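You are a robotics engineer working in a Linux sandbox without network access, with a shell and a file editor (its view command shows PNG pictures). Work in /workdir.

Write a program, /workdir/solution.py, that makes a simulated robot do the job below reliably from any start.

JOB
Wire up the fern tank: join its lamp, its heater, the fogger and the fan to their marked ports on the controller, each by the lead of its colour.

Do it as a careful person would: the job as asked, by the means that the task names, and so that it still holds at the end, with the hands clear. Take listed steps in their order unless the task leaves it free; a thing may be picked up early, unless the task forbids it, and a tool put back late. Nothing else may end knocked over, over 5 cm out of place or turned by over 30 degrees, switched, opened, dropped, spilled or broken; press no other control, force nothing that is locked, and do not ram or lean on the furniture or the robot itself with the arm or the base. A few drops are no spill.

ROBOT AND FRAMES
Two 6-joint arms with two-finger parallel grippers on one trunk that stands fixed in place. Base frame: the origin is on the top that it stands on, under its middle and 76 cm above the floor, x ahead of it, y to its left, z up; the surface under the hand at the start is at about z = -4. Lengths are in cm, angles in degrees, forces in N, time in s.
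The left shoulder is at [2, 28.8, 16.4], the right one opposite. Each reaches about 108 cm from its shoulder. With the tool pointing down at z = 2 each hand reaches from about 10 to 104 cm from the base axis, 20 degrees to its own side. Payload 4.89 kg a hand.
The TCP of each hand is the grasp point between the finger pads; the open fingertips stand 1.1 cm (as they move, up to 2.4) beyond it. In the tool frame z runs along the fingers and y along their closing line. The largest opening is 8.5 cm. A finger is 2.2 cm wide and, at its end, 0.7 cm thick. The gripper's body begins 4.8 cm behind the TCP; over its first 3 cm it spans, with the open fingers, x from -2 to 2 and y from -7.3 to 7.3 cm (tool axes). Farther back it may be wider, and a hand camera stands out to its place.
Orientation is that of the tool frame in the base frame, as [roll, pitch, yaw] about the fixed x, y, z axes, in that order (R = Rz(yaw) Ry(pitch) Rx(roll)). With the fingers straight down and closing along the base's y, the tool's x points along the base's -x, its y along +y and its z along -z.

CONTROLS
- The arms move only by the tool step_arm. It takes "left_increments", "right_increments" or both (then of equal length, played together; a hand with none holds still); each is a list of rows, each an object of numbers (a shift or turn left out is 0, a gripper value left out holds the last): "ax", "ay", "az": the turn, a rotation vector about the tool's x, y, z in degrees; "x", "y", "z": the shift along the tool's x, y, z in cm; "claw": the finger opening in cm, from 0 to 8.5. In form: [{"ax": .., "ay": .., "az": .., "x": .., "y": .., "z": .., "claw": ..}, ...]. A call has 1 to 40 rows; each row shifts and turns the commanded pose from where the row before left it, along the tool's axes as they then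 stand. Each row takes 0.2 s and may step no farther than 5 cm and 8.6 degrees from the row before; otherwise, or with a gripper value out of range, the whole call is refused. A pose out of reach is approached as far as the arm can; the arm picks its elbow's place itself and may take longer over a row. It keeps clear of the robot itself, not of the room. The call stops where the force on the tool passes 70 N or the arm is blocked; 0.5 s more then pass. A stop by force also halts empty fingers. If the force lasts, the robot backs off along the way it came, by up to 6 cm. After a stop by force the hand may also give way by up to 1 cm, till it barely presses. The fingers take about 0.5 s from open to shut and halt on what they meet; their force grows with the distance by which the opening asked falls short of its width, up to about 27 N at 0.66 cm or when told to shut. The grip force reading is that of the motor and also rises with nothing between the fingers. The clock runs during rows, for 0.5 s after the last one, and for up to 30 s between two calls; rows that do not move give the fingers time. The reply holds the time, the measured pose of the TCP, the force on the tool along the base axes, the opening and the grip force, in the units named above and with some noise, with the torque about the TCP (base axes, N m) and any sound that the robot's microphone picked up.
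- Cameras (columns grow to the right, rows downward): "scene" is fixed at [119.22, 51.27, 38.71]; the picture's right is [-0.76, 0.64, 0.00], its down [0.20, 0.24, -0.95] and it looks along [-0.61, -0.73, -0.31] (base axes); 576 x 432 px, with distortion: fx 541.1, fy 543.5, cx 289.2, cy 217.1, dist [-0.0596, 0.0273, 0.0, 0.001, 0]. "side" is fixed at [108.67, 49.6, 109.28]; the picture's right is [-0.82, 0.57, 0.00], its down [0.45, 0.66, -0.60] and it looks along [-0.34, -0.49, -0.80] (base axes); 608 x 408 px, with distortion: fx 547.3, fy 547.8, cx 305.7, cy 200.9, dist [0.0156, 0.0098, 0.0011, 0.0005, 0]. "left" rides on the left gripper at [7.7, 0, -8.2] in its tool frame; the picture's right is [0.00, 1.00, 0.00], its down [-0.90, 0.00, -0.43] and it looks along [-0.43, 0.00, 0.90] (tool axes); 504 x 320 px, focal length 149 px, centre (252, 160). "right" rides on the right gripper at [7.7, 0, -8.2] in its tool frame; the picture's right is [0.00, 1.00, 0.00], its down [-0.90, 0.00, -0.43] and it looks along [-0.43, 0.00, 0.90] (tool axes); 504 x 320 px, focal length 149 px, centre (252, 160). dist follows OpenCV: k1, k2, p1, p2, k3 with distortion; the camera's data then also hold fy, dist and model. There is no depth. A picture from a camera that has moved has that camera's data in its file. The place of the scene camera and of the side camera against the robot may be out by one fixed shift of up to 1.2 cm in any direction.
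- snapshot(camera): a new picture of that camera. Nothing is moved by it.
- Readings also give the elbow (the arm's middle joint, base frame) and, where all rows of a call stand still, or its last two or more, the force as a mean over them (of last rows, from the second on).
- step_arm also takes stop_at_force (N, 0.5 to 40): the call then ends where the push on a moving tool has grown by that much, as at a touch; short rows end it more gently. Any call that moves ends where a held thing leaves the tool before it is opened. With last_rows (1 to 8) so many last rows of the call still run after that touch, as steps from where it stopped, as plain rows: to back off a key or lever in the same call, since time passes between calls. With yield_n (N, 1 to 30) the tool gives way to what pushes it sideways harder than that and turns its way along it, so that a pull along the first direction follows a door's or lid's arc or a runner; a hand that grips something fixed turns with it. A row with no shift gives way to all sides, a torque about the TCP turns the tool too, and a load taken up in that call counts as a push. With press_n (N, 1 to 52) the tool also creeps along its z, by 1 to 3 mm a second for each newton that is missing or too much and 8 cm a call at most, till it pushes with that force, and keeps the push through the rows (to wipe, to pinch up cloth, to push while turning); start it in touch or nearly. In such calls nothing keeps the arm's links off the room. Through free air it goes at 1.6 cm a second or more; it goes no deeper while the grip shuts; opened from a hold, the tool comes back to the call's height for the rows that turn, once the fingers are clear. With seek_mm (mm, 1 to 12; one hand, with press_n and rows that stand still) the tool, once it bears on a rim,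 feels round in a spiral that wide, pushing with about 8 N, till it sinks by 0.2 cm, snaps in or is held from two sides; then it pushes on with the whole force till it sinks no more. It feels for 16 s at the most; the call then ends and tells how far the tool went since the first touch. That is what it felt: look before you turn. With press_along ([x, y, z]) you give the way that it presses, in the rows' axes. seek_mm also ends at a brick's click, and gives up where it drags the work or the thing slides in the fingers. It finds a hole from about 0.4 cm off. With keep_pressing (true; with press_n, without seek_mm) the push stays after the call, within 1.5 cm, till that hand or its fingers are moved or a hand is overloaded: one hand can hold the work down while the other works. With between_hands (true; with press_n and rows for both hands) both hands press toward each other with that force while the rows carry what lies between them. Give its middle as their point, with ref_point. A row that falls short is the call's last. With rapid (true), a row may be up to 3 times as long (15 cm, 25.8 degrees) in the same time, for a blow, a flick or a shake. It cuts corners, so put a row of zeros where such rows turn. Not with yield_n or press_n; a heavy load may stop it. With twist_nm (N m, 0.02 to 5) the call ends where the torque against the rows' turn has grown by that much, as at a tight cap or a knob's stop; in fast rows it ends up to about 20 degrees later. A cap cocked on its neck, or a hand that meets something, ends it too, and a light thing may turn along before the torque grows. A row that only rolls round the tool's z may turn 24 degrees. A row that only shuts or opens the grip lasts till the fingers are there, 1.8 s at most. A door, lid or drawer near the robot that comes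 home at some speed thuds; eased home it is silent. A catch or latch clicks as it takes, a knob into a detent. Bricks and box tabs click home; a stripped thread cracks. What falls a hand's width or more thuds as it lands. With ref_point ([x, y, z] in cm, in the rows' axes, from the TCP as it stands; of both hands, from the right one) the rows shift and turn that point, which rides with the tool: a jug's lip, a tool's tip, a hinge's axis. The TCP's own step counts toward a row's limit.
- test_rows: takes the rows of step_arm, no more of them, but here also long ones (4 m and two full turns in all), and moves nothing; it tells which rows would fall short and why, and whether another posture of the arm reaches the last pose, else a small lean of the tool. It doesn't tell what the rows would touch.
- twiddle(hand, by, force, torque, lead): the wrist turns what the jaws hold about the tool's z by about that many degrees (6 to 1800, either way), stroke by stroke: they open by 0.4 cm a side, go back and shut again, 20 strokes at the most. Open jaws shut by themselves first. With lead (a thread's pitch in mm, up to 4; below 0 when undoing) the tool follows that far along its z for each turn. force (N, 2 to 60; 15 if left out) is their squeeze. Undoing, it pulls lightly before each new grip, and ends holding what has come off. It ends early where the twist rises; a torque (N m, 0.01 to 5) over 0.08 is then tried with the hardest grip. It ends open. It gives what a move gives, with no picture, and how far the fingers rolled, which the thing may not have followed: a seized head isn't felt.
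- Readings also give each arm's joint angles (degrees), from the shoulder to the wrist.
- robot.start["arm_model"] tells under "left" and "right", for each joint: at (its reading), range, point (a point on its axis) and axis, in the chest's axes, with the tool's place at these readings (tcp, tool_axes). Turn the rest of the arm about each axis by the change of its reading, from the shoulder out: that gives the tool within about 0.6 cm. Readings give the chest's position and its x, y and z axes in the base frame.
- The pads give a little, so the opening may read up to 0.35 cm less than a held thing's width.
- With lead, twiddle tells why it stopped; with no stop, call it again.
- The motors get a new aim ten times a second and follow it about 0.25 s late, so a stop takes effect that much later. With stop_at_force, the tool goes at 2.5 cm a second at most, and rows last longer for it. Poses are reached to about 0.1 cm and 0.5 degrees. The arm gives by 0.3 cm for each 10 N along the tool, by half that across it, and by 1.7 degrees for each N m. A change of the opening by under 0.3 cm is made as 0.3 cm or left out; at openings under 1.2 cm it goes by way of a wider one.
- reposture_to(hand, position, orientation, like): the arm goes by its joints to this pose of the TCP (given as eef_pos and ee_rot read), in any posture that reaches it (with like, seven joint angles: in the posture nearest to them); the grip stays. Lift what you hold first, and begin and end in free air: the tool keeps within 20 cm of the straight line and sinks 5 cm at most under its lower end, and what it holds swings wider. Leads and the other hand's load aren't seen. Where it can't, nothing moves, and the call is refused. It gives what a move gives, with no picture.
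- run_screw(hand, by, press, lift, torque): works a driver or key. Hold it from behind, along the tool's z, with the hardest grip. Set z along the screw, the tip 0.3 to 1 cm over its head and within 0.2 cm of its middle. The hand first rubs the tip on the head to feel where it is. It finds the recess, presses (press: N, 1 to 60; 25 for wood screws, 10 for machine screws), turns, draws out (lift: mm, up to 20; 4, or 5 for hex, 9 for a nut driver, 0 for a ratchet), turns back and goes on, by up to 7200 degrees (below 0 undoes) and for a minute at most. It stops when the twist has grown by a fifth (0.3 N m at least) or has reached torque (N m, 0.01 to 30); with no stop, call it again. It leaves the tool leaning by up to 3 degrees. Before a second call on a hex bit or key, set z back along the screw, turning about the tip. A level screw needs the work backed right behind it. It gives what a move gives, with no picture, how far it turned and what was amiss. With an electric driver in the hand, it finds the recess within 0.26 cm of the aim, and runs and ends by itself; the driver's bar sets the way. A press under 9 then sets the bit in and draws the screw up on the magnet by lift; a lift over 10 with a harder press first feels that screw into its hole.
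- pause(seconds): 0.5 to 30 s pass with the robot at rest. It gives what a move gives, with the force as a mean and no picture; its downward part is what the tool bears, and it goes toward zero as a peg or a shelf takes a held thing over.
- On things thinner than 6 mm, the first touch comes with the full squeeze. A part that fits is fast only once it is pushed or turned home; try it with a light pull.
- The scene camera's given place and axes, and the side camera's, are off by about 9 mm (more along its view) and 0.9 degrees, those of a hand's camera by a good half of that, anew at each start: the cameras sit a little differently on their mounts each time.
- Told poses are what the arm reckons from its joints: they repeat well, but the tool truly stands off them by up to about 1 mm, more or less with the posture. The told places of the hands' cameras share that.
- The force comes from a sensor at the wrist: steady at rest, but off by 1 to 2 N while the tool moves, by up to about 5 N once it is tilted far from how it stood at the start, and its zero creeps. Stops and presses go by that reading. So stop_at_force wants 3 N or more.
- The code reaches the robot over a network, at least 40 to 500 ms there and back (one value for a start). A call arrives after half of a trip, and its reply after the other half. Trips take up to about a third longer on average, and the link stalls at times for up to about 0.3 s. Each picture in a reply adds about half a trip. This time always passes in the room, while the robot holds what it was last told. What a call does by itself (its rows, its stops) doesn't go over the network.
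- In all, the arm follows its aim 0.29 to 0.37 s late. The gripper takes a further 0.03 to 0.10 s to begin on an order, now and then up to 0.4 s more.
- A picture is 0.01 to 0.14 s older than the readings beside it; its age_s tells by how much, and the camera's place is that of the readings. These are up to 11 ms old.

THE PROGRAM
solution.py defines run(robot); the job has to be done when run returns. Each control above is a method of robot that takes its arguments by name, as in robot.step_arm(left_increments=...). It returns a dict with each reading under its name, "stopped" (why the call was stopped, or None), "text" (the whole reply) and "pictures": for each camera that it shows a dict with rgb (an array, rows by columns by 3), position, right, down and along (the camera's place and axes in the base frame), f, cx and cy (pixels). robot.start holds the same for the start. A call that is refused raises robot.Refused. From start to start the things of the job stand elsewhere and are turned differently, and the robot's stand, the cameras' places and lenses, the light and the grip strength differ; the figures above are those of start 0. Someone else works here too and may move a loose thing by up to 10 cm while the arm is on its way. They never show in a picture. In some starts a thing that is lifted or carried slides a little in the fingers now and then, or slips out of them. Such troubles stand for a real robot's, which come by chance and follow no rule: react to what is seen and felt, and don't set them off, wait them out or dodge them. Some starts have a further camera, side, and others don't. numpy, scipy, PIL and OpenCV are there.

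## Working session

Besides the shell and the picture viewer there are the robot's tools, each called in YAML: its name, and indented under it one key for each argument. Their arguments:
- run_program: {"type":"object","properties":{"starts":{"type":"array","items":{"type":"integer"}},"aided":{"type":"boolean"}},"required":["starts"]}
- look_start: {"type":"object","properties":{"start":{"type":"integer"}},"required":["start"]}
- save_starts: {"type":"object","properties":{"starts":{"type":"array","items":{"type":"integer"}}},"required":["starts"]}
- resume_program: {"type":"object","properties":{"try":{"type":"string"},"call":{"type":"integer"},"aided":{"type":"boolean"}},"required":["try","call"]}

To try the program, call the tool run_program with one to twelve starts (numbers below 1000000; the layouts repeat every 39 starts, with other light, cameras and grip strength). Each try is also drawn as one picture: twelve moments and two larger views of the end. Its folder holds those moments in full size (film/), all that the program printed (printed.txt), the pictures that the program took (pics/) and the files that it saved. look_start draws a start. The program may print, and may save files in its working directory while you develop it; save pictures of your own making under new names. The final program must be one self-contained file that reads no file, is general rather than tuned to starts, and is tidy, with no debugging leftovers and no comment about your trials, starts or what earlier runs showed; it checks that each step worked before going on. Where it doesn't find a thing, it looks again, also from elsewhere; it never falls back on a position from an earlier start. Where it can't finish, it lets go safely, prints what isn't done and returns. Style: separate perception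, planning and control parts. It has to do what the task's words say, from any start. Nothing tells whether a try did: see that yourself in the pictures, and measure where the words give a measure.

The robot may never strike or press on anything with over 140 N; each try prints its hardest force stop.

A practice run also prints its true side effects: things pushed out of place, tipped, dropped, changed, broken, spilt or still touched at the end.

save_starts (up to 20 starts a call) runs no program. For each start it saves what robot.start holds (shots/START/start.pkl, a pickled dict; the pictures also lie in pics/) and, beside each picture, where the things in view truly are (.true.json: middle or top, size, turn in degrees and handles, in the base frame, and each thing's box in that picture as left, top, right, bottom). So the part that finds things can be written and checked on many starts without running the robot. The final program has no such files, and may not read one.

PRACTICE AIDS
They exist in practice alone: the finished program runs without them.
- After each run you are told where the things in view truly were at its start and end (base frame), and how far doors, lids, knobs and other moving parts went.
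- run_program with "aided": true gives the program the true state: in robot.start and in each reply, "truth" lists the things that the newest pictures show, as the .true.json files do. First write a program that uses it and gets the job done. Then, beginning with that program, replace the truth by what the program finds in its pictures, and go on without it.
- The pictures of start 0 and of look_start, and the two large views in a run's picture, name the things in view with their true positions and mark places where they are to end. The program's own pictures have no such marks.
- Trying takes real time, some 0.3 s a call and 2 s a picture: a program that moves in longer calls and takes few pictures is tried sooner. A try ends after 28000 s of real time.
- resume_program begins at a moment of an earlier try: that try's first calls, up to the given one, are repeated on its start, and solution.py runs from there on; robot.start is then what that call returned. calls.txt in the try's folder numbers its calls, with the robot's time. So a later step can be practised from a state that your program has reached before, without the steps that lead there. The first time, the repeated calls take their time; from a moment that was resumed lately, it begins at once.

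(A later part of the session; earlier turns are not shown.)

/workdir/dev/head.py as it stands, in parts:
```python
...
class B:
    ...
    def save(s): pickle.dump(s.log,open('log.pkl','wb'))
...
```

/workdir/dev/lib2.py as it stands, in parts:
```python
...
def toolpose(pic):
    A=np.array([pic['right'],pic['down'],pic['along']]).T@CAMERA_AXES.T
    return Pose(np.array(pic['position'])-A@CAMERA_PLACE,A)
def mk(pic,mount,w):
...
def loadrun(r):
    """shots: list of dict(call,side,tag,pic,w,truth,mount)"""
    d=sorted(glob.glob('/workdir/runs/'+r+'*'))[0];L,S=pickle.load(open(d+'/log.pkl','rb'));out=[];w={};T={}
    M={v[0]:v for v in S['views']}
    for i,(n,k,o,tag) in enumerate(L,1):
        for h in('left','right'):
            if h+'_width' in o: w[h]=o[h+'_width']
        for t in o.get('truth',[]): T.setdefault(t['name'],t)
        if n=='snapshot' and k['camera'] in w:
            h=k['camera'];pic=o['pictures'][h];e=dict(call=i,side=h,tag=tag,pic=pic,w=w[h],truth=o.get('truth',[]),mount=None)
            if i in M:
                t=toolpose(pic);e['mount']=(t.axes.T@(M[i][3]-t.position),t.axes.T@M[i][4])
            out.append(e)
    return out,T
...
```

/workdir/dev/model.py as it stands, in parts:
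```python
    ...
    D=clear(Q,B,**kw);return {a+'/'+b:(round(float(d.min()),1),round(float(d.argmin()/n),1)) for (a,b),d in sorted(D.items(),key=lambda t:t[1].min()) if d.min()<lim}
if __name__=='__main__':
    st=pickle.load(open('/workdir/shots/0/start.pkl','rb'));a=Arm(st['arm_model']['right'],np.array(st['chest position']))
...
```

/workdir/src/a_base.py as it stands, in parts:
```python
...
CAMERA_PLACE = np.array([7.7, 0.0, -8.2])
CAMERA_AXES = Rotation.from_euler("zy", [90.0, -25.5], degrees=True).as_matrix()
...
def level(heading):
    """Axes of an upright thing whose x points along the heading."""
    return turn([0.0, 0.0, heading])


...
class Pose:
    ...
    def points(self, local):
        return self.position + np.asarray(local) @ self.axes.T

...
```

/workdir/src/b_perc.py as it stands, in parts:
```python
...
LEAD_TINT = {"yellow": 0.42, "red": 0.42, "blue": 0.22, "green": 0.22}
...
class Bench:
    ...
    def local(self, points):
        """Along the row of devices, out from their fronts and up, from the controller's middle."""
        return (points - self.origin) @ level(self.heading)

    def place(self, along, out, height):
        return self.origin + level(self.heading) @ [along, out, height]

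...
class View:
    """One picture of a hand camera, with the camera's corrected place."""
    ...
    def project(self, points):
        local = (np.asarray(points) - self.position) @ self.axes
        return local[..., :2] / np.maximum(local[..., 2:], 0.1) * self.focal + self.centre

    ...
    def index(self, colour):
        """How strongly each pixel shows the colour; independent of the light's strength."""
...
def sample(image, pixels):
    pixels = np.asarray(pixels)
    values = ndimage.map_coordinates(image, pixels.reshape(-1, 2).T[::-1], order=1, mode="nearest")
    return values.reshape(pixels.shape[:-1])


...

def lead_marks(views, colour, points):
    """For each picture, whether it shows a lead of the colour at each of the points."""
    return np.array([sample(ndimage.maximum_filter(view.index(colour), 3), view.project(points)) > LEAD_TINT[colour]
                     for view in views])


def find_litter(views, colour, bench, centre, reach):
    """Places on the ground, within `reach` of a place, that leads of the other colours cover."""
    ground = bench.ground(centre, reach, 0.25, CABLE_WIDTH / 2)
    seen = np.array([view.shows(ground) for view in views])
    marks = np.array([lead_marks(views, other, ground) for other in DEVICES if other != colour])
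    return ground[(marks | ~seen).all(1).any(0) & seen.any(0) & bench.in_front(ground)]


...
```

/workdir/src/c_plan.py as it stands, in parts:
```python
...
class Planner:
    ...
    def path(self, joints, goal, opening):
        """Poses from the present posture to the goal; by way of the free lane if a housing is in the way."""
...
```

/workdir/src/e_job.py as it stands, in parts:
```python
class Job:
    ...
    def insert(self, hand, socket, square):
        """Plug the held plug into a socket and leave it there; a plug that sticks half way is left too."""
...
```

View /workdir/dev/z.png

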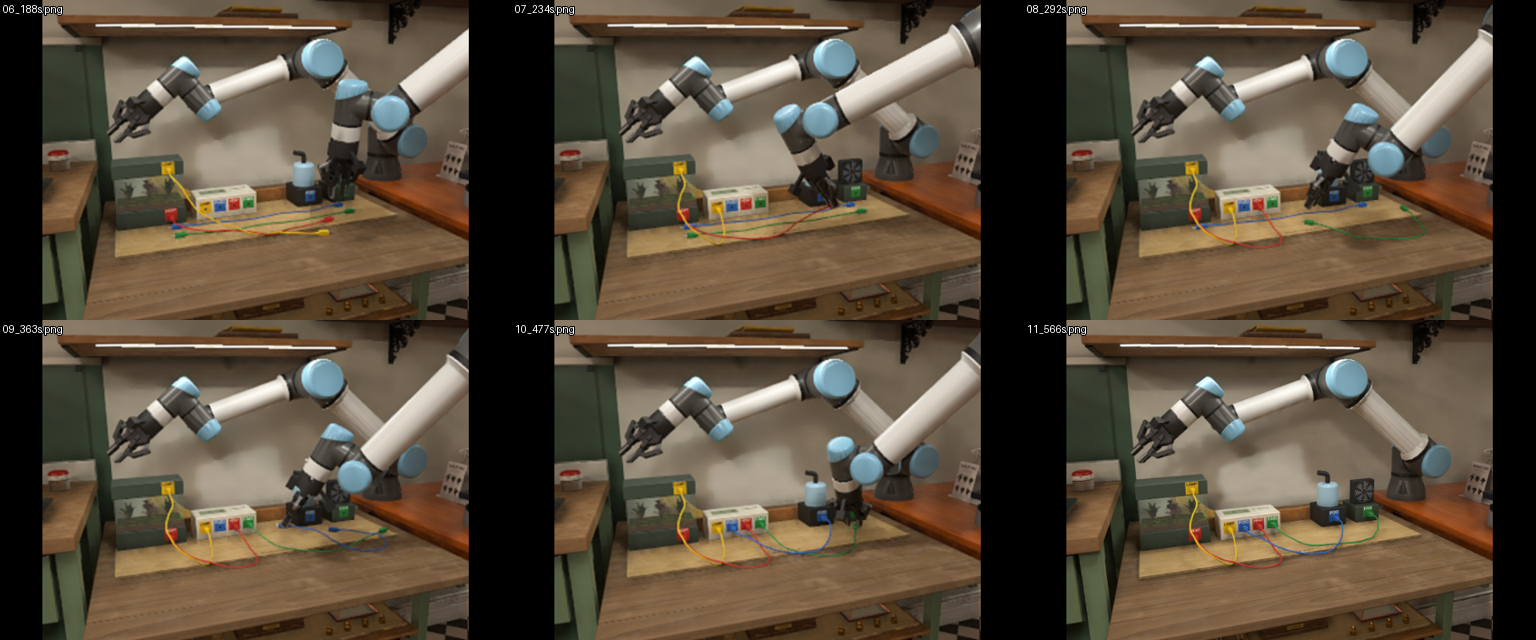

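```bash
cd /workdir && cat dev/lib2.py; cat > dev/lit.py <<'E'
import sys,glob,pickle,numpy as np
sys.path.insert(0,'/workdir')
exec(''.join(open(f).read() for f in sorted(glob.glob('/workdir/src/[a-c]_*.py'))))
from PIL import Image
def load(run):
    d=sorted(glob.glob('/workdir/runs/'+run+'*'))[0];L,S=pickle.load(open(d+'/log.pkl','rb'));V={}
    for n,side,tag,pos,axes,op in S['views']:
        p=L[n-1][2]['pictures'][side]
        ax=np.array([p["right"],p["down"],p["along"]]).T@CAMERA_AXES.T
        tool=Pose(np.array(p["position"])-ax@CAMERA_PLACE,ax)
        V[n]=View(p,tool,Pose(tool.axes.T@(pos-tool.position),tool.axes.T@axes),op);V[n].tag=tag;V[n].truth=L[n-1][2].get('truth',[])
    return V,S
if __name__=='__main__':
    V,S=load(sys.argv[1]);rows=[]
    for n in map(int,sys.argv[2:]):
        v=V[n];im=v.rgb.astype('u1');m=im.copy()//3
        for c,rgb in dict(yellow=(255,255,0),red=(255,0,0),blue=(0,0,255),green=(0,255,0)).items():
            k=ndimage.maximum_filter(v.index(c),3)>LEAD_TINT[c];m[k]=np.maximum(m[k],rgb) if c!='yellow' else rgb
        rows.append(np.hstack([im,m]))
    Image.fromarray(np.vstack(rows)).save('/workdir/dev/z.png')
E
python dev/lit.py 043_start129 269 271 273
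```

```text
import sys,pickle,glob,json
import numpy as np
from PIL import Image,ImageDraw
for f in sorted(glob.glob('/workdir/src/[a-e]_*.py')): exec(open(f).read())
np.set_printoptions(precision=2,suppress=True,linewidth=170)
def toolpose(pic):
    A=np.array([pic['right'],pic['down'],pic['along']]).T@CAMERA_AXES.T
    return Pose(np.array(pic['position'])-A@CAMERA_PLACE,A)
def mk(pic,mount,w):
    return View(pic,toolpose(pic),mount if isinstance(mount,Pose) else Pose(*mount),w)
def loadrun(r):
    """shots: list of dict(call,side,tag,pic,w,truth,mount)"""
    d=sorted(glob.glob('/workdir/runs/'+r+'*'))[0];L,S=pickle.load(open(d+'/log.pkl','rb'));out=[];w={};T={}
    M={v[0]:v for v in S['views']}
    for i,(n,k,o,tag) in enumerate(L,1):
        for h in('left','right'):
            if h+'_width' in o: w[h]=o[h+'_width']
        for t in o.get('truth',[]): T.setdefault(t['name'],t)
        if n=='snapshot' and k['camera'] in w:
            h=k['camera'];pic=o['pictures'][h];e=dict(call=i,side=h,tag=tag,pic=pic,w=w[h],truth=o.get('truth',[]),mount=None)
            if i in M:
                t=toolpose(pic);e['mount']=(t.axes.T@(M[i][3]-t.position),t.axes.T@M[i][4])
            out.append(e)
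    return out,T
def draw(view,box,k,pts=(),gamma=1,lines=()):
    x0,y0,x1,y1=box=[int(v) for v in box]
    a=Image.fromarray((255*(view.rgb/255)**gamma).astype('u1')).crop(box).resize(((x1-x0)*k,(y1-y0)*k),Image.BICUBIC);d=ImageDraw.Draw(a)
    for u,v in pts: X,Y=(u-x0+.5)*k,(v-y0+.5)*k;d.ellipse([X-1,Y-1,X+1,Y+1],fill='magenta')
    for L in lines: d.line([((u-x0+.5)*k,(v-y0+.5)*k) for u,v in L],fill='cyan')
    return a
def sheet(ims,cols=3,out='/workdir/dev/z.png'):
    w=max(i.width for i in ims);h=max(i.height for i in ims)
    M=Image.new('RGB',(w*cols,h*((len(ims)+cols-1)//cols)))
    for k,i in enumerate(ims): M.paste(i,((k%cols)*w,(k//cols)*h))
    M.save(out)
def true_holes(T):
    H={}
    def at(n,a,z): t=T[n];R=level(t['yaw']-180);return np.append((np.array(t['centre'])+R@[a,5,0])[:2],z)
    for c,a in zip(('green','red','blue','yellow'),(-6.75,-2.25,2.25,6.75)): H[c,'port']=at('controller',a,.4)
    H['red','in']=at('fern tank',-5.5,-.4);H['yellow','in']=at('fern tank',-5.5,13);H['blue','in']=at('fogger',0,0.);H['green','in']=at('airing fan',0,0.)
    return H
def setup(n,side='right',T=None):
    """planner from truth for start n"""
    st=pickle.load(open(f'/workdir/shots/{n}/start.pkl','rb'))
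    J=json.load(open(glob.glob(f'/workdir/shots/{n}/pics/*scene.true.json')[0]))['things'];b=[t for t in J if t['name']=='climate set board'][0]
    yaw=b['yaw']%360-180;P=lambda a,z:np.append((np.array(b['centre'])+level(yaw)@[a,-3,0])[:2],z)
    lab={c:[Socket(c,P(8+a,.4),-90),Socket(c,P(*d),-90)] for c,a,d in(('yellow',6.75,(25,13)),('red',-2.25,(25,-.4)),('blue',2.25,(-20,0)),('green',-6.75,(-32.5,0)))}
    B=Bench(lab);K=Kinematics(st['arm_model'][side],np.array(st['chest position']),ELBOW_CEILING if side=='right' else np.inf)
    return Planner(K,B,posture(24,56,48,0,90,114) if side=='right' else np.array([20,45,0,70,115,80,-60.])),B
```

View /workdir/dev/z.png

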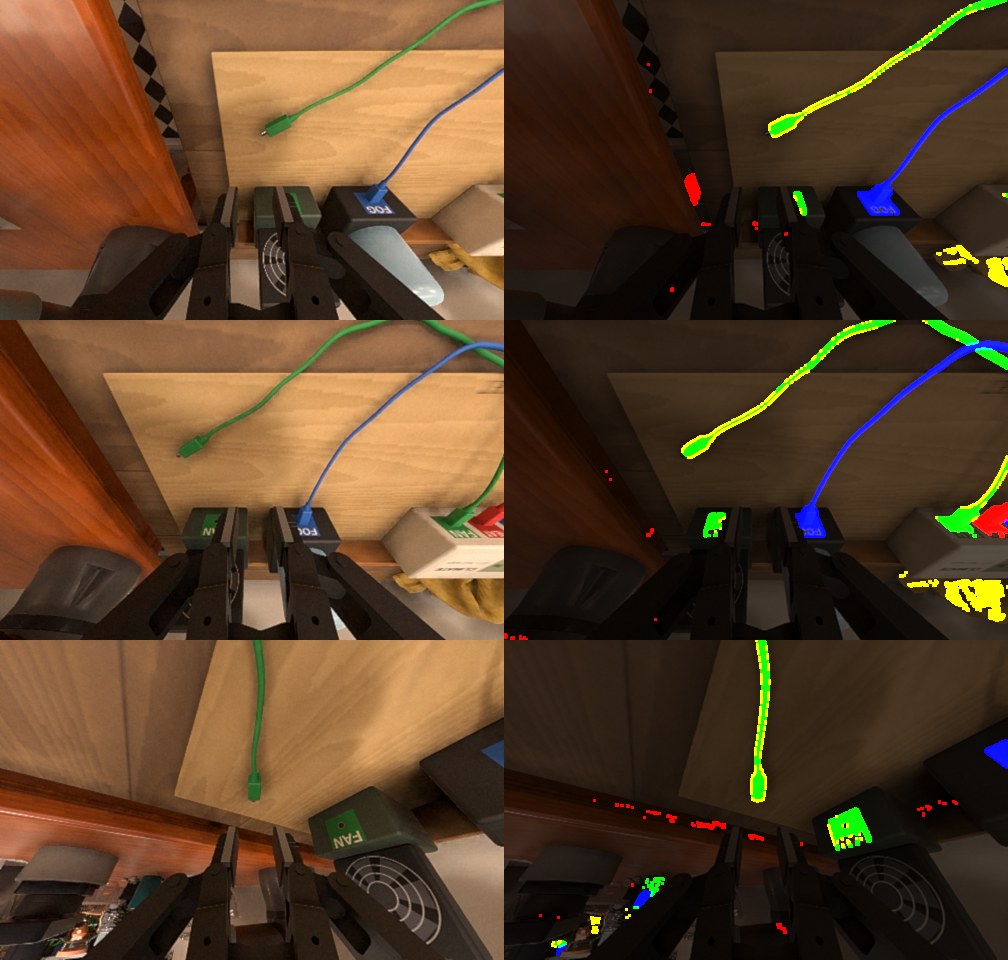

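```bash
cd /workdir && python - <<'E'
p='src/b_perc.py';s=open(p).read()
old=s[s.index('def lead_marks'):s.index('def find_litter')]
new='''def lead_marks(views, colour, points):
    """For each picture, whether it shows a lead of the colour at each of the points."""
    def tint(view):
        image = view.index(colour)
        if colour == "yellow":
            # The blurred edge of a green lead on wood looks yellow.
            image = image * (ndimage.maximum_filter(view.index("green"), 5) < LEAD_TINT["green"])
        return ndimage.maximum_filter(image, 3)

    return np.array([sample(tint(view), view.project(points)) > LEAD_TINT[colour] for view in views])


'''
open(p,'w').write(s.replace(old,new));open('dev/old_marks.py','w').write(old)
E
cat > dev/crowd.py <<'E'
import sys,re,glob
exec(open('/workdir/dev/lit.py').read().split("if __name__")[0])
new_marks=lead_marks;exec(open('/workdir/dev/old_marks.py').read());old_marks=lead_marks
from multiprocessing import Pool
def job(d):
    global lead_marks
    V,S=load(d);out=[];o,h=S['bench']
    class B(Bench):
        def __init__(s): s.origin,s.heading=o,h
        def in_front(s,p): return s.local(p)[...,1]>0.6
    b=B()
    for t in S['notes']:
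        m=re.match(r'#(\d+) \d+s found (\w+) (\S+),(\S+) (\S+)',t)
        if not m: continue
        n=int(m[1]);vs=[V[k] for k in(n-2,n,n+2,n+3) if k in V and V[k].tag in('find','pick')]
        mid=b.place(float(m[3]),float(m[4]),-2.35);hd=float(m[5])+h;r=[]
        for f in(old_marks,new_marks):
            lead_marks=f;li=find_litter(vs,m[2],b,mid,4);be=np.abs((li-mid)@level(hd)+[.6,0,0]);r.append(int(np.sum((be[:,0]<1.3)&(be[:,1]<2))))
        if max(r)>0: out.append(f'{n}{m[2][0]}{r}')
    return d,out
with Pool(4) as P:
    for d,o in P.map(job,[x.split('/')[-1] for a in sys.argv[1:] for x in sorted(glob.glob(f'/workdir/runs/{a}*'))]): print(d,*o)
E
python dev/crowd.py 037 042 043
```

```text
037_start0 87y[22, 22]
037_start10 87y[23, 23]
037_start12 91y[12, 12]
037_start2
037_start6
037_start9 87y[2, 2]
042_start106 91y[27, 27] 227b[17, 17]
042_start15 91y[2, 2]
042_start28 91y[15, 15]
042_start33 87y[3, 3]
042_start4 87y[30, 30]
042_start67 91y[14, 14]
043_start117 91y[12, 12]
043_start118
043_start119 87y[25, 25]
043_start120 91y[16, 16]
043_start122 87y[2, 2]
043_start123 91y[5, 5]
043_start124
043_start126 150g[1, 0] 226g[1, 0]
043_start127 91y[22, 22]
043_start128
043_start129 91y[24, 24] 153g[6, 0] 174g[3, 0] 252g[11, 0] 271g[12, 0] 289g[11, 0] 307g[7, 0] 325g[6, 0] 343g[5, 0]
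043_start130 91y[19, 19] 229b[12, 12] 266g[2, 0]
```

```bash
cd /workdir && cp -r src old/src_044 && dev/mk
```

```text
(no output)
```

run_program:
  starts: [131,133,134,135,136,138,139,140,141,142,143,144]
  aided: true

```text
start 131: the program ran to its end; ended at 523 s after 268 calls; force stops 0; side effects: none; picture: runs/044_start131/film.png
truly, at the start (base frame, cm): blue lead middle [67.5, -17.1, -2.7]; blue barrel plug middle [93.6, -17.4, -2.3], turned 80.0 degrees; blue barrel plug middle [41.4, -16.8, -2.3], turned -79.0 degrees; yellow lead middle [71.6, -13.7, -2.7]; yellow barrel plug middle [97.6, -14.1, -2.3], turned 83.0 degrees; yellow barrel plug middle [45.4, -13.4, -2.3], turned -79.0 degrees; green lead middle [67.5, -10.3, -2.7]; green barrel plug middle [93.6, -10.6, -2.3], turned 87.0 degrees; green barrel plug middle [41.5, -10.0, -2.3], turned -82.0 degrees; red lead middle [71.6, -6.9, -2.7]; red barrel plug middle [97.7, -7.3, -2.3], turned 85.0 degrees; red barrel plug middle [45.5, -6.6, -2.3], turned -76.0 degrees; airing fan middle [36.9, -25.9, 3.9], turned 179.0 degrees; fogger middle [49.4, -26.1, 6.0], turned 179.0 degrees; climate set board middle [69.5, -18.3, -1.2], turned 179.0 degrees
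truly, at the end (base frame, cm): blue lead middle [64.5, -8.2, -1.5]; blue barrel plug middle [79.7, -20.1, 0.4], turned 180.0 degrees; blue barrel plug middle [49.4, -19.7, 0.0], turned 179.0 degrees; yellow lead middle [90.8, -7.9, 3.0]; yellow barrel plug middle [94.5, -20.2, 13.4], turned -2.0 degrees; yellow barrel plug middle [84.2, -20.1, 0.4], turned 178.0 degrees; green lead middle [54.4, -8.9, -1.7]; green barrel plug middle [70.7, -20.0, 0.4], turned -110.0 degrees; green barrel plug middle [37.0, -19.6, 0.0], turned 115.0 degrees; red lead middle [83.4, -7.2, -1.8]; red barrel plug middle [94.5, -20.2, -0.4], turned -1.0 degrees; red barrel plug middle [75.2, -20.0, 0.4], turned 149.0 degrees; fern tank middle [99.9, -26.7, 6.5], turned 179.0 degrees; dial middle [125.0, -41.0, 16.8], turned to 0.0 degrees (shut 0.0, open 355.0); kitchen timer middle [125.0, -41.0, 13.7], turned -180.0 degrees; yellow t-shirt middle [93.0, -46.0, -0.8], its own corners (two of the hem, then the upper outer ends) [[92.5, -38.1, -3.9], [93.3, -45.3, -3.9], [83.1, -50.9, -3.9], [100.6, -40.5, -3.9]], the middle of its top edge [90.7, -54.3, -3.5], 20% lying open
truly, parts that move: kitchen scale tare button slides from 0 (shut) to 2 (open) mm: -0 at the start, -0 to -0 on the way, -0 at the end; dial turns from 0 (shut) to 355 (open) degrees: 0 at the start, 0 to 0 on the way, 0 at the end
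Taking the yellow lead again: the plug needs a better grasp.
 ! #162 lay_down  row 7 ( 
All four leads are plugged in at both ends.
end 522.5 s 268 calls; filled 8

start 133: the program ran to its end; ended at 492 s after 248 calls; force stops 0; side effects: none; picture: runs/044_start133/film.png
truly, at the start (base frame, cm): blue lead middle [67.1, -18.2, -2.7]; blue barrel plug middle [93.2, -18.4, -2.3], turned 62.0 degrees; blue barrel plug middle [41.0, -17.9, -2.3], turned -70.0 degrees; yellow lead middle [71.2, -14.7, -2.7]; yellow barrel plug middle [97.2, -15.0, -2.3], turned 75.0 degrees; yellow barrel plug middle [45.1, -14.5, -2.3], turned -67.0 degrees; green lead middle [67.2, -11.3, -2.7]; green barrel plug middle [93.3, -11.6, -2.3], turned 84.0 degrees; green barrel plug middle [41.1, -11.1, -2.3], turned -62.0 degrees; red lead middle [71.2, -8.0, -2.7]; red barrel plug middle [97.3, -8.2, -2.3], turned 83.0 degrees; red barrel plug middle [45.1, -7.7, -2.3], turned -44.0 degrees; fogger middle [49.3, -26.8, 6.0], turned 177.0 degrees; airing fan middle [36.5, -27.1, 3.9], turned 179.0 degrees; climate set board middle [69.1, -19.4, -1.2], turned 179.0 degrees; controller middle [77.0, -27.4, 0.5], turned 179.0 degrees
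truly, at the end (base frame, cm): blue lead middle [64.5, -9.0, -1.6]; blue barrel plug middle [79.4, -21.1, 0.4], turned 179.0 degrees; blue barrel plug middle [49.5, -20.6, 0.0], turned 178.0 degrees; yellow lead middle [90.7, -8.9, 3.0]; yellow barrel plug middle [94.1, -21.2, 13.4], turned -2.0 degrees; yellow barrel plug middle [83.9, -21.1, 0.4], turned 177.0 degrees; green lead middle [53.9, -10.1, -1.7]; green barrel plug middle [70.4, -21.0, 0.4], turned -148.0 degrees; green barrel plug middle [36.6, -20.7, 0.0], turned -155.0 degrees; red lead middle [83.1, -8.2, -1.8]; red barrel plug middle [94.1, -21.2, -0.4], turned -2.0 degrees; red barrel plug middle [74.9, -21.0, 0.4], turned 62.0 degrees; fern tank middle [99.5, -27.7, 6.5], turned 179.0 degrees; dial middle [125.0, -41.0, 16.8], turned to 0.0 degrees (shut 0.0, open 355.0); kitchen timer middle [125.0, -41.0, 13.7], turned -180.0 degrees; yellow t-shirt middle [92.9, -46.0, -0.8], its own corners (two of the hem, then the upper outer ends) [[92.5, -38.1, -3.9], [93.3, -45.3, -3.9], [83.1, -50.9, -3.9], [100.6, -40.5, -3.9]], the middle of its top edge [90.7, -54.4, -3.5], 20% lying open
truly, parts that move: dial turns from 0 (shut) to 355 (open) degrees: 0 at the start, 0 to 0 on the way, 0 at the end
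All four leads are plugged in at both ends.
end 491.4 s 248 calls; filled 8

start 134: the program ran to its end; ended at 473 s after 269 calls; force stops 0; side effects: none; picture: runs/044_start134/film.png
truly, at the start (base frame, cm): blue lead middle [66.9, -17.7, -2.7]; blue barrel plug middle [93.0, -18.7, -2.3], turned 6.0 degrees; blue barrel plug middle [40.9, -16.7, -2.3], turned -61.0 degrees; yellow lead middle [71.1, -14.4, -2.7]; yellow barrel plug middle [97.1, -15.4, -2.3], turned 59.0 degrees; yellow barrel plug middle [45.0, -13.4, -2.3], turned -50.0 degrees; green lead middle [67.2, -10.8, -2.7]; green barrel plug middle [93.2, -11.9, -2.3], turned 79.0 degrees; green barrel plug middle [41.1, -9.9, -2.3], turned -9.0 degrees; red lead middle [71.3, -7.6, -2.7]; red barrel plug middle [97.4, -8.6, -2.3], turned 81.0 degrees; red barrel plug middle [45.3, -6.6, -2.3], turned 8.0 degrees; fogger middle [49.0, -25.4, 6.0], turned 173.0 degrees; airing fan middle [36.1, -25.7, 3.9], turned 178.0 degrees; climate set board middle [68.9, -18.9, -1.2], turned 178.0 degrees; controller middle [76.6, -27.2, 0.5], turned 178.0 degrees
truly, at the end (base frame, cm): blue lead middle [64.7, -8.4, -1.6]; blue barrel plug middle [79.0, -21.0, 0.4], turned 178.0 degrees; blue barrel plug middle [49.4, -19.6, -0.1], turned 175.0 degrees; yellow lead middle [91.2, -9.2, 3.0]; yellow barrel plug middle [93.8, -21.5, 13.4], turned -7.0 degrees; yellow barrel plug middle [83.5, -21.1, 0.4], turned 173.0 degrees; green lead middle [53.9, -9.2, -1.7]; green barrel plug middle [70.0, -20.6, 0.4], turned -15.0 degrees; green barrel plug middle [36.3, -19.3, 0.0], turned -43.0 degrees; red lead middle [83.3, -8.2, -1.8]; red barrel plug middle [93.8, -21.5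, -0.4], turned -4.0 degrees; red barrel plug middle [74.5, -20.8, 0.4], turned 22.0 degrees; fern tank middle [99.1, -28.1, 6.5], turned 178.0 degrees; dial middle [125.0, -41.0, 16.8], turned to 0.0 degrees (shut 0.0, open 355.0); kitchen timer middle [125.0, -41.0, 13.7], turned -180.0 degrees; yellow t-shirt middle [92.9, -46.0, -0.8], its own corners (two of the hem, then the upper outer ends) [[92.5, -38.1, -3.9], [93.3, -45.3, -3.9], [83.1, -50.9, -3.9], [100.6, -40.5, -3.9]], the middle of its top edge [90.7, -54.4, -3.5], 20% lying open
truly, parts that move: dial turns from 0 (shut) to 355 (open) degrees: 0 at the start, 0 to 0 on the way, 0 at the end
Taking the yellow lead again: the plug needs a better grasp.
All four leads are plugged in at both ends.
end 472.9 s 269 calls; filled 8

start 135: the program ran to its end; ended at 504 s after 264 calls; force stops 0; side effects: none; picture: runs/044_start135/film.png
truly, at the start (base frame, cm): blue lead middle [66.9, -18.4, -2.7]; blue barrel plug middle [92.9, -17.9, -2.3], turned 79.0 degrees; blue barrel plug middle [40.8, -18.9, -2.3], turned -77.0 degrees; yellow lead middle [70.8, -14.9, -2.7]; yellow barrel plug middle [96.9, -14.5, -2.3], turned 84.0 degrees; yellow barrel plug middle [44.7, -15.4, -2.3], turned -76.0 degrees; green lead middle [66.7, -11.6, -2.7]; green barrel plug middle [92.8, -11.1, -2.3], turned 88.0 degrees; green barrel plug middle [40.7, -12.1, -2.3], turned -79.0 degrees; red lead middle [70.7, -8.1, -2.7]; red barrel plug middle [96.8, -7.7, -2.3], turned 87.0 degrees; red barrel plug middle [44.6, -8.6, -2.3], turned -72.0 degrees; fogger middle [49.1, -27.9, 6.0], turned -180.0 degrees; airing fan middle [36.5, -28.2, 3.9], turned -179.0 degrees; climate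 set board middle [68.9, -19.6, -1.2], turned -179.0 degrees; controller middle [77.0, -27.4, 0.5], turned -179.0 degrees
truly, at the end (base frame, cm): blue lead middle [62.8, -10.2, -1.0]; blue barrel plug middle [79.2, -21.0, 0.4], turned 176.0 degrees; blue barrel plug middle [49.0, -21.6, 0.0], turned -179.0 degrees; yellow lead middle [90.1, -8.6, 3.0]; yellow barrel plug middle [93.9, -20.7, 13.4], turned 0.0 degrees; yellow barrel plug middle [83.7, -20.9, 0.4], turned 179.0 degrees; green lead middle [54.3, -10.8, -1.2]; green barrel plug middle [70.2, -21.2, 0.4], turned -99.0 degrees; green barrel plug middle [36.4, -21.8, 0.0], turned -161.0 degrees; red lead middle [82.6, -8.0, -1.8]; red barrel plug middle [93.9, -20.7, -0.4], turned -1.0 degrees; red barrel plug middle [74.7, -21.1, 0.4], turned 22.0 degrees; fern tank middle [99.5, -27.0, 6.5], turned -179.0 degrees; dial middle [125.0, -41.0, 16.8], turned to 0.0 degrees (shut 0.0, open 355.0); kitchen timer middle [125.0, -41.0, 13.7], turned -180.0 degrees; yellow t-shirt middle [92.9, -46.0, -0.8], its own corners (two of the hem, then the upper outer ends) [[92.5, -38.1, -3.9], [93.3, -45.3, -3.9], [83.1, -50.9, -3.9], [100.6, -40.5, -3.9]], the middle of its top edge [90.7, -54.4, -3.5], 20% lying open
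truly, parts that move: kitchen scale tare button slides from 0 (shut) to 2 (open) mm: -0 at the start, -0 to -0 on the way, -0 at the end; dial turns from 0 (shut) to 355 (open) degrees: 0 at the start, 0 to 0 on the way, 0 at the end
Taking the yellow lead again: the plug needs a better grasp.
All four leads are plugged in at both ends.
end 503.4 s 264 calls; filled 8

start 136: the program ran to its end; ended at 459 s after 268 calls; force stops 0; side effects: none; picture: runs/044_start136/film.png
truly, at the start (base frame, cm): blue lead middle [63.4, -16.8, -2.7]; blue barrel plug middle [89.5, -17.5, -2.3], turned 79.0 degrees; blue barrel plug middle [37.3, -16.1, -2.3], turned -80.0 degrees; yellow lead middle [67.5, -13.4, -2.7]; yellow barrel plug middle [93.6, -14.2, -2.3], turned 82.0 degrees; yellow barrel plug middle [41.4, -12.8, -2.3], turned -80.0 degrees; green lead middle [63.6, -9.9, -2.7]; green barrel plug middle [89.7, -10.7, -2.3], turned 86.0 degrees; green barrel plug middle [37.5, -9.3, -2.3], turned -82.0 degrees; red lead middle [67.7, -6.7, -2.7]; red barrel plug middle [93.7, -7.4, -2.3], turned 85.0 degrees; red barrel plug middle [41.6, -6.0, -2.3], turned -77.0 degrees; fogger middle [45.2, -25.5, 6.0], turned 178.0 degrees; airing fan middle [32.7, -25.1, 3.9], turned 178.0 degrees; climate set board middle [65.4, -18.0, -1.2], turned 178.0 degrees; controller middle [73.1, -26.3, 0.5], turned 178.0 degrees
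truly, at the end (base frame, cm): blue lead middle [59.7, -8.4, -1.0]; blue barrel plug middle [75.6, -19.9, 0.4], turned 176.0 degrees; blue barrel plug middle [45.3, -19.1, 0.0], turned 168.0 degrees; yellow lead middle [87.2, -7.5, 3.9]; yellow barrel plug middle [90.3, -20.3, 13.4], turned -3.0 degrees; yellow barrel plug middle [80.1, -20.1, 0.4], turned 179.0 degrees; green lead middle [51.2, -8.7, -1.2]; green barrel plug middle [66.6, -19.7, 0.4], turned -82.0 degrees; green barrel plug middle [32.8, -18.8, 0.0], turned -177.0 degrees; red lead middle [79.1, -7.2, -1.8]; red barrel plug middle [90.3, -20.3, -0.4], turned -5.0 degrees; red barrel plug middle [71.1, -19.8, 0.4], turned 11.0 degrees; fern tank middle [95.7, -26.9, 6.5], turned 178.0 degrees; dial middle [120.0, -41.0, 16.8], turned to 0.0 degrees (shut 0.0, open 355.0); kitchen timer middle [120.0, -41.0, 13.7], turned -180.0 degrees; yellow t-shirt middle [88.0, -46.0, -0.8], its own corners (two of the hem, then the upper outer ends) [[87.5, -38.1, -3.9], [88.3, -45.3, -3.9], [78.1, -50.9, -3.9], [95.6, -40.5, -3.9]], the middle of its top edge [85.7, -54.3, -3.5], 20% lying open
truly, parts that move: dial turns from 0 (shut) to 355 (open) degrees: 0 at the start, 0 to 0 on the way, 0 at the end
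Taking the yellow lead again: the plug needs a better grasp.
All four leads are plugged in at both ends.
end 459.4 s 268 calls; filled 8

start 138: the program ran to its end; ended at 452 s after 250 calls; force stops 0; side effects: none; picture: runs/044_start138/film.png
truly, at the start (base frame, cm): blue lead middle [66.6, -17.3, -2.7]; blue barrel plug middle [92.7, -17.7, -2.3], turned 79.0 degrees; blue barrel plug middle [40.5, -16.9, -2.3], turned -80.0 degrees; yellow lead middle [70.7, -13.9, -2.7]; yellow barrel plug middle [96.7, -14.4, -2.3], turned 83.0 degrees; yellow barrel plug middle [44.6, -13.6, -2.3], turned -79.0 degrees; green lead middle [66.7, -10.5, -2.7]; green barrel plug middle [92.8, -10.9, -2.3], turned 87.0 degrees; green barrel plug middle [40.6, -10.1, -2.3], turned -82.0 degrees; red lead middle [70.8, -7.2, -2.7]; red barrel plug middle [96.8, -7.6, -2.3], turned 85.0 degrees; red barrel plug middle [44.7, -6.8, -2.3], turned -76.0 degrees; airing fan middle [36.0, -26.1, 3.9], turned 179.0 degrees; fogger middle [48.5, -26.2, 6.0], turned 179.0 degrees; plant guide card middle [-12.1, -23.3, 6.8], turned 82.0 degrees
truly, at the end (base frame, cm): blue lead middle [63.7, -8.4, -1.6]; blue barrel plug middle [78.8, -20.3, 0.4], turned 179.0 degrees; blue barrel plug middle [48.6, -19.9, 0.0], turned 179.0 degrees; yellow lead middle [89.9, -8.2, 2.9]; yellow barrel plug middle [93.6, -20.5, 13.4], turned -2.0 degrees; yellow barrel plug middle [83.3, -20.4, 0.4], turned 175.0 degrees; green lead middle [53.3, -9.2, -1.7]; green barrel plug middle [69.8, -20.2, 0.4], turned -141.0 degrees; green barrel plug middle [36.1, -19.7, 0.0], turned -137.0 degrees; red lead middle [82.6, -7.5, -1.8]; red barrel plug middle [93.6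, -20.5, -0.4], turned -2.0 degrees; red barrel plug middle [74.3, -20.3, 0.4], turned 42.0 degrees; fern tank middle [99.0, -27.0, 6.5], turned 179.0 degrees; dial middle [125.0, -41.0, 16.8], turned to 0.0 degrees (shut 0.0, open 355.0); kitchen timer middle [125.0, -41.0, 13.7], turned -180.0 degrees; yellow t-shirt middle [93.0, -46.0, -0.8], its own corners (two of the hem, then the upper outer ends) [[92.5, -38.1, -3.9], [93.3, -45.3, -3.9], [83.1, -50.9, -3.9], [100.6, -40.5, -3.9]], the middle of its top edge [90.7, -54.3, -3.5], 20% lying open
truly, parts that move: kitchen scale tare button slides from 0 (shut) to 2 (open) mm: -0 at the start, -0 to -0 on the way, -0 at the end; dial turns from 0 (shut) to 355 (open) degrees: 0 at the start, 0 to 0 on the way, 0 at the end
All four leads are plugged in at both ends.
end 451.8 s 250 calls; filled 8

start 139: the program ran to its end; ended at 458 s after 254 calls; force stops 0; side effects: none; picture: runs/044_start139/film.png
truly, at the start (base frame, cm): blue lead middle [66.7, -17.4, -2.7]; blue barrel plug middle [92.8, -18.8, -2.3], turned -88.0 degrees; blue barrel plug middle [40.7, -16.0, -2.3], turned 77.0 degrees; yellow lead middle [71.0, -14.1, -2.7]; yellow barrel plug middle [97.0, -15.6, -2.3], turned -89.0 degrees; yellow barrel plug middle [44.9, -12.8, -2.3], turned 78.0 degrees; green lead middle [67.1, -10.5, -2.7]; green barrel plug middle [93.1, -12.0, -2.3], turned -92.0 degrees; green barrel plug middle [41.1, -9.2, -2.3], turned 81.0 degrees; red lead middle [71.3, -7.4, -2.7]; red barrel plug middle [97.3, -8.8, -2.3], turned -89.0 degrees; red barrel plug middle [45.2, -6.0, -2.3], turned 79.0 degrees; fogger middle [48.3, -24.6, 6.0], turned 178.0 degrees; airing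 fan middle [35.8, -24.9, 3.9], turned 177.0 degrees; climate set board middle [68.7, -18.7, -1.2], turned 177.0 degrees; controller middle [76.2, -27.1, 0.5], turned 177.0 degrees
truly, at the end (base frame, cm): blue lead middle [64.1, -8.4, -1.5]; blue barrel plug middle [78.8, -20.9, 0.4], turned 177.0 degrees; blue barrel plug middle [48.6, -19.3, 0.0], turned 177.0 degrees; yellow lead middle [90.5, -9.2, 3.0]; yellow barrel plug middle [93.6, -21.6, 13.4], turned -4.0 degrees; yellow barrel plug middle [83.3, -21.1, 0.4], turned 175.0 degrees; green lead middle [53.8, -8.8, -1.7]; green barrel plug middle [69.9, -20.4, 0.4], turned -69.0 degrees; green barrel plug middle [36.1, -18.6, 0.0], turned 171.0 degrees; red lead middle [83.1, -8.2, -1.8]; red barrel plug middle [93.6, -21.6, -0.4], turned -4.0 degrees; red barrel plug middle [74.4, -20.6, 0.3], turned 57.0 degrees; fern tank middle [98.7, -28.4, 6.5], turned 177.0 degrees; dial middle [125.0, -41.0, 16.8], turned to 0.0 degrees (shut 0.0, open 355.0); kitchen timer middle [125.0, -41.0, 13.7], turned -180.0 degrees; yellow t-shirt middle [92.9, -46.0, -0.8], its own corners (two of the hem, then the upper outer ends) [[92.5, -38.1, -3.9], [93.3, -45.3, -3.9], [83.1, -50.9, -3.9], [100.6, -40.5, -3.9]], the middle of its top edge [90.7, -54.4, -3.5], 20% lying open
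truly, parts that move: kitchen scale tare button slides from 0 (shut) to 2 (open) mm: -0 at the start, -0 to -0 on the way, -0 at the end; dial turns from 0 (shut) to 355 (open) degrees: 0 at the start, 0 to 0 on the way, 0 at the end
 ! #119 insert  row 10  
 ! #124 insert snap  
 MOVED #224 insert fogger 0.0,-1.1,0.0,-1.0
All four leads are plugged in at both ends.
end 458.2 s 254 calls; filled 8

start 140: the program ran to its end; ended at 471 s after 246 calls; force stops 0; side effects: none; picture: runs/044_start140/film.png
truly, at the start (base frame, cm): blue lead middle [67.6, -16.6, -2.7]; blue barrel plug middle [93.7, -17.8, -2.3], turned 75.0 degrees; blue barrel plug middle [41.6, -15.4, -2.3], turned -80.0 degrees; yellow lead middle [71.8, -13.3, -2.7]; yellow barrel plug middle [97.8, -14.6, -2.3], turned 79.0 degrees; yellow barrel plug middle [45.7, -12.2, -2.3], turned -80.0 degrees; green lead middle [67.9, -9.8, -2.7]; green barrel plug middle [94.0, -11.0, -2.3], turned 84.0 degrees; green barrel plug middle [41.9, -8.6, -2.3], turned -82.0 degrees; red lead middle [72.1, -6.6, -2.7]; red barrel plug middle [98.1, -7.8, -2.3], turned 83.0 degrees; red barrel plug middle [46.0, -5.4, -2.3], turned -76.0 degrees; fogger middle [49.4, -24.9, 6.0], turned 176.0 degrees; airing fan middle [36.7, -24.4, 3.9], turned 177.0 degrees; climate set board middle [69.6, -17.9, -1.2], turned 177.0 degrees; controller middle [77.2, -26.3, 0.5], turned 177.0 degrees
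truly, at the end (base frame, cm): blue lead middle [65.3, -7.5, -1.6]; blue barrel plug middle [79.8, -20.0, 0.4], turned 177.0 degrees; blue barrel plug middle [49.7, -18.6, 0.0], turned 177.0 degrees; yellow lead middle [91.5, -8.2, 3.1]; yellow barrel plug middle [94.5, -20.6, 13.4], turned -5.0 degrees; yellow barrel plug middle [84.2, -20.2, 0.4], turned 176.0 degrees; green lead middle [54.9, -8.0, -1.7]; green barrel plug middle [70.8, -19.6, 0.4], turned -141.0 degrees; green barrel plug middle [37.0, -18.0, 0.0], turned -121.0 degrees; red lead middle [83.8, -7.2, -1.8]; red barrel plug middle [94.5, -20.6, -0.4], turned -4.0 degrees; red barrel plug middle [75.2, -19.8, 0.4], turned 135.0 degrees; fern tank middle [99.7, -27.3, 6.5], turned 177.0 degrees; dial middle [125.0, -41.0, 16.8], turned to 0.0 degrees (shut 0.0, open 355.0); kitchen timer middle [125.0, -41.0, 13.7], turned -180.0 degrees; yellow t-shirt middle [92.9, -46.0, -0.8], its own corners (two of the hem, then the upper outer ends) [[92.5, -38.1, -3.9], [93.3, -45.3, -3.9], [83.1, -50.9, -3.9], [100.6, -40.5, -3.9]], the middle of its top edge [90.7, -54.4, -3.5], 20% lying open
truly, parts that move: kitchen scale tare button slides from 0 (shut) to 2 (open) mm: -0 at the start, -0 to -0 on the way, -0 at the end; dial turns from 0 (shut) to 355 (open) degrees: 0 at the start, 0 to 0 on the way, 0 at the end
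All four leads are plugged in at both ends.
end 470.5 s 246 calls; filled 8

start 141: the program ran to its end; ended at 422 s after 246 calls; force stops 0; side effects: none; picture: runs/044_start141/film.png
truly, at the start (base frame, cm): blue lead middle [66.0, -16.8, -2.7]; blue barrel plug middle [92.1, -17.1, -2.3], turned -52.0 degrees; blue barrel plug middle [39.9, -16.4, -2.3], turned -22.0 degrees; yellow lead middle [70.1, -13.4, -2.7]; yellow barrel plug middle [96.1, -13.8, -2.3], turned -8.0 degrees; yellow barrel plug middle [44.0, -13.1, -2.3], turned 17.0 degrees; green lead middle [66.1, -9.9, -2.7]; green barrel plug middle [92.1, -10.3, -2.3], turned 51.0 degrees; green barrel plug middle [40.0, -9.6, -2.3], turned 65.0 degrees; red lead middle [70.1, -6.6, -2.7]; red barrel plug middle [96.2, -7.0, -2.3], turned 78.0 degrees; red barrel plug middle [44.0, -6.3, -2.3], turned 59.0 degrees; fogger middle [48.1, -25.4, 6.0], turned 176.0 degrees; airing fan middle [35.4, -25.6, 3.9], turned 179.0 degrees; climate set board middle [68.0, -18.0, -1.2], turned 179.0 degrees; controller middle [75.9, -26.1, 0.5], turned 179.0 degrees
truly, at the end (base frame, cm): blue lead middle [63.4, -7.7, -1.6]; blue barrel plug middle [78.2, -19.8, 0.4], turned 179.0 degrees; blue barrel plug middle [48.4, -19.2, 0.0], turned 178.0 degrees; yellow lead middle [89.5, -7.7, 3.0]; yellow barrel plug middle [93.0, -19.9, 13.4], turned -3.0 degrees; yellow barrel plug middle [82.7, -19.8, 0.4], turned 176.0 degrees; green lead middle [52.7, -8.7, -1.7]; green barrel plug middle [69.2, -19.6, 0.4], turned -15.0 degrees; green barrel plug middle [35.5, -19.2, 0.0], turned -119.0 degrees; red lead middle [81.9, -6.9, -1.8]; red barrel plug middle [93.0,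 -19.9, -0.4], turned -3.0 degrees; red barrel plug middle [73.7, -19.7, 0.4], turned 137.0 degrees; fern tank middle [98.4, -26.4, 6.5], turned 179.0 degrees; dial middle [125.0, -41.0, 16.8], turned to 0.0 degrees (shut 0.0, open 355.0); kitchen timer middle [125.0, -41.0, 13.7], turned -180.0 degrees; yellow t-shirt middle [92.9, -46.0, -0.8], its own corners (two of the hem, then the upper outer ends) [[92.5, -38.1, -3.9], [93.3, -45.3, -3.9], [83.1, -50.9, -3.9], [100.6, -40.5, -3.9]], the middle of its top edge [90.7, -54.4, -3.5], 20% lying open
truly, parts that move: kitchen scale tare button slides from 0 (shut) to 2 (open) mm: -0 at the start, -0 to -0 on the way, -0 at the end; dial turns from 0 (shut) to 355 (open) degrees: 0 at the start, 0 to 0 on the way, 0 at the end
All four leads are plugged in at both ends.
end 421.8 s 246 calls; filled 8

start 142: the program ran to its end; ended at 487 s after 250 calls; force stops 0; side effects: none; picture: runs/044_start142/film.png
truly, at the start (base frame, cm): blue lead middle [67.9, -16.9, -2.7]; blue barrel plug middle [93.9, -18.5, -2.3], turned 77.0 degrees; blue barrel plug middle [41.9, -15.3, -2.3], turned -82.0 degrees; yellow lead middle [72.1, -13.7, -2.7]; yellow barrel plug middle [98.1, -15.4, -2.3], turned 80.0 degrees; yellow barrel plug middle [46.1, -12.1, -2.3], turned -82.0 degrees; green lead middle [68.3, -10.1, -2.7]; green barrel plug middle [94.3, -11.7, -2.3], turned 84.0 degrees; green barrel plug middle [42.3, -8.5, -2.3], turned -84.0 degrees; red lead middle [72.5, -7.0, -2.7]; red barrel plug middle [98.5, -8.6, -2.3], turned 83.0 degrees; red barrel plug middle [46.5, -5.3, -2.3], turned -79.0 degrees; airing fan middle [36.9, -24.2, 3.9], turned 176.0 degrees; fogger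 middle [49.3, -25.0, 6.0], turned 176.0 degrees; climate set board middle [69.8, -18.2, -1.2], turned 176.0 degrees
truly, at the end (base frame, cm): blue lead middle [65.5, -7.8, -1.5]; blue barrel plug middle [79.9, -20.5, 0.4], turned 176.0 degrees; blue barrel plug middle [49.8, -18.6, 0.0], turned 176.0 degrees; yellow lead middle [91.9, -8.9, 3.0]; yellow barrel plug middle [94.7, -21.3, 13.4], turned -6.0 degrees; yellow barrel plug middle [84.4, -20.8, 0.4], turned 173.0 degrees; green lead middle [55.0, -8.2, -1.7]; green barrel plug middle [70.9, -19.9, 0.4], turned -158.0 degrees; green barrel plug middle [37.3, -17.8, 0.0], turned -166.0 degrees; red lead middle [84.3, -7.8, -1.8]; red barrel plug middle [94.7, -21.3, -0.4], turned -5.0 degrees; red barrel plug middle [75.4, -20.2, 0.4], turned 151.0 degrees; fern tank middle [99.8, -28.1, 6.5], turned 176.0 degrees; dial middle [125.0, -41.0, 16.8], turned to 0.0 degrees (shut 0.0, open 355.0); kitchen timer middle [125.0, -41.0, 13.7], turned -180.0 degrees; yellow t-shirt middle [93.0, -46.0, -0.8], its own corners (two of the hem, then the upper outer ends) [[92.5, -38.1, -3.9], [93.3, -45.3, -3.9], [83.1, -50.9, -3.9], [100.6, -40.5, -3.9]], the middle of its top edge [90.7, -54.3, -3.5], 20% lying open
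truly, parts that move: dial turns from 0 (shut) to 355 (open) degrees: 0 at the start, 0 to 0 on the way, 0 at the end
All four leads are plugged in at both ends.
end 486.6 s 250 calls; filled 8

start 143: the program ran to its end; ended at 542 s after 268 calls; force stops 0; side effects: none; picture: runs/044_start143/film.png
truly, at the start (base frame, cm): blue lead middle [61.2, -22.4, -2.7]; blue barrel plug middle [87.2, -22.2, -2.3], turned 81.0 degrees; blue barrel plug middle [35.1, -22.7, -2.3], turned -78.0 degrees; yellow lead middle [65.2, -19.0, -2.7]; yellow barrel plug middle [91.2, -18.8, -2.3], turned 84.0 degrees; yellow barrel plug middle [39.1, -19.2, -2.3], turned -78.0 degrees; green lead middle [61.1, -15.6, -2.7]; green barrel plug middle [87.2, -15.4, -2.3], turned 88.0 degrees; green barrel plug middle [35.0, -15.9, -2.3], turned -80.0 degrees; red lead middle [65.1, -12.2, -2.7]; red barrel plug middle [91.2, -12.0, -2.3], turned 87.0 degrees; red barrel plug middle [39.0, -12.4, -2.3], turned -75.0 degrees; fogger middle [43.2, -31.8, 6.0], turned -180.0 degrees; airing fan middle [30.7, -31.9, 3.9], turned -180.0 degrees; climate set board middle [63.2, -23.6, -1.2], turned -180.0 degrees; controller middle [71.2, -31.6, 0.5], turned -180.0 degrees
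truly, at the end (base frame, cm): blue lead middle [58.0, -13.6, -1.5]; blue barrel plug middle [73.4, -25.2, 0.4], turned -179.0 degrees; blue barrel plug middle [43.2, -25.4, 0.0], turned -179.0 degrees; yellow lead middle [84.6, -12.3, 3.8]; yellow barrel plug middle [88.2, -25.0, 13.4], turned -7.0 degrees; yellow barrel plug middle [78.0, -25.1, 0.4], turned -179.0 degrees; green lead middle [47.7, -14.6, -1.7]; green barrel plug middle [64.5, -25.2, 0.4], turned 148.0 degrees; green barrel plug middle [30.7, -25.5, 0.0], turned -25.0 degrees; red lead middle [76.6, -12.3, -1.8]; red barrel plug middle [88.2, -25.0, -0.4], turned -123.0 degrees; red barrel plug middle [69.0, -25.2, 0.4], turned 81.0 degrees; fern tank middle [93.8, -31.4, 6.5], turned -180.0 degrees; dial middle [120.0, -46.0, 16.8], turned to 0.0 degrees (shut 0.0, open 355.0); kitchen timer middle [120.0, -46.0, 13.7], turned -180.0 degrees; yellow t-shirt middle [88.0, -51.0, -0.8], its own corners (two of the hem, then the upper outer ends) [[87.5, -43.1, -3.9], [88.3, -50.3, -3.9], [78.1, -55.9, -3.9], [95.6, -45.5, -3.9]], the middle of its top edge [85.7, -59.3, -3.5], 20% lying open
truly, parts that move: dial turns from 0 (shut) to 355 (open) degrees: 0 at the start, 0 to 0 on the way, 0 at the end
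Taking the yellow lead again: the plug needs a better grasp.
All four leads are plugged in at both ends.
end 542.0 s 268 calls; filled 8

start 144: the program ran to its end; ended at 499 s after 272 calls; force stops 0; side effects: none; picture: runs/044_start144/film.png
truly, at the start (base frame, cm): blue lead middle [61.2, -17.3, -2.7]; blue barrel plug middle [87.3, -18.5, -2.3], turned 78.0 degrees; blue barrel plug middle [35.2, -16.1, -2.3], turned -81.0 degrees; yellow lead middle [65.4, -14.1, -2.7]; yellow barrel plug middle [91.5, -15.3, -2.3], turned 81.0 degrees; yellow barrel plug middle [39.4, -12.9, -2.3], turned -81.0 degrees; green lead middle [61.5, -10.5, -2.7]; green barrel plug middle [87.6, -11.7, -2.3], turned 85.0 degrees; green barrel plug middle [35.5, -9.3, -2.3], turned -84.0 degrees; red lead middle [65.7, -7.3, -2.7]; red barrel plug middle [91.8, -8.5, -2.3], turned 84.0 degrees; red barrel plug middle [39.7, -6.1, -2.3], turned -78.0 degrees; fogger middle [42.8, -25.7, 6.0], turned 177.0 degrees; airing fan middle [30.4, -25.1, 3.9], turned 177.0 degrees; climate set board middle [63.2, -18.6, -1.2], turned 177.0 degrees; controller middle [70.8, -27.0, 0.5], turned 177.0 degrees
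truly, at the end (base frame, cm): blue lead middle [58.7, -8.3, -1.5]; blue barrel plug middle [73.3, -20.7, 0.4], turned 177.0 degrees; blue barrel plug middle [43.1, -19.3, 0.0], turned 177.0 degrees; yellow lead middle [85.2, -9.1, 2.9]; yellow barrel plug middle [88.1, -21.3, 13.4], turned -5.0 degrees; yellow barrel plug middle [77.8, -20.9, 0.4], turned 121.0 degrees; green lead middle [48.4, -8.8, -1.7]; green barrel plug middle [64.3, -20.3, 0.4], turned -14.0 degrees; green barrel plug middle [30.6, -18.8, 0.0], turned -53.0 degrees; red lead middle [77.8, -8.0, -1.8]; red barrel plug middle [88.1, -21.3, -0.4], turned -13.0 degrees; red barrel plug middle [68.8, -20.5, 0.4], turned 27.0 degrees; fern tank middle [93.3, -28.0, 6.5], turned 177.0 degrees; dial middle [120.0, -41.0, 16.8], turned to 0.0 degrees (shut 0.0, open 355.0); kitchen timer middle [120.0, -41.0, 13.7], turned -180.0 degrees; yellow t-shirt middle [87.9, -46.0, -0.8], its own corners (two of the hem, then the upper outer ends) [[87.5, -38.1, -3.9], [88.3, -45.3, -3.9], [78.1, -50.9, -3.9], [95.6, -40.5, -3.9]], the middle of its top edge [85.7, -54.4, -3.5], 20% lying open
truly, parts that move: kitchen scale tare button slides from 0 (shut) to 2 (open) mm: -0 at the start, -0 to -0 on the way, -0 at the end; dial turns from 0 (shut) to 355 (open) degrees: 0 at the start, 0 to 0 on the way, 0 at the end
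Taking the yellow lead again: the plug needs a better grasp.
All four leads are plugged in at both ends.
end 498.6 s 272 calls; filled 8
```

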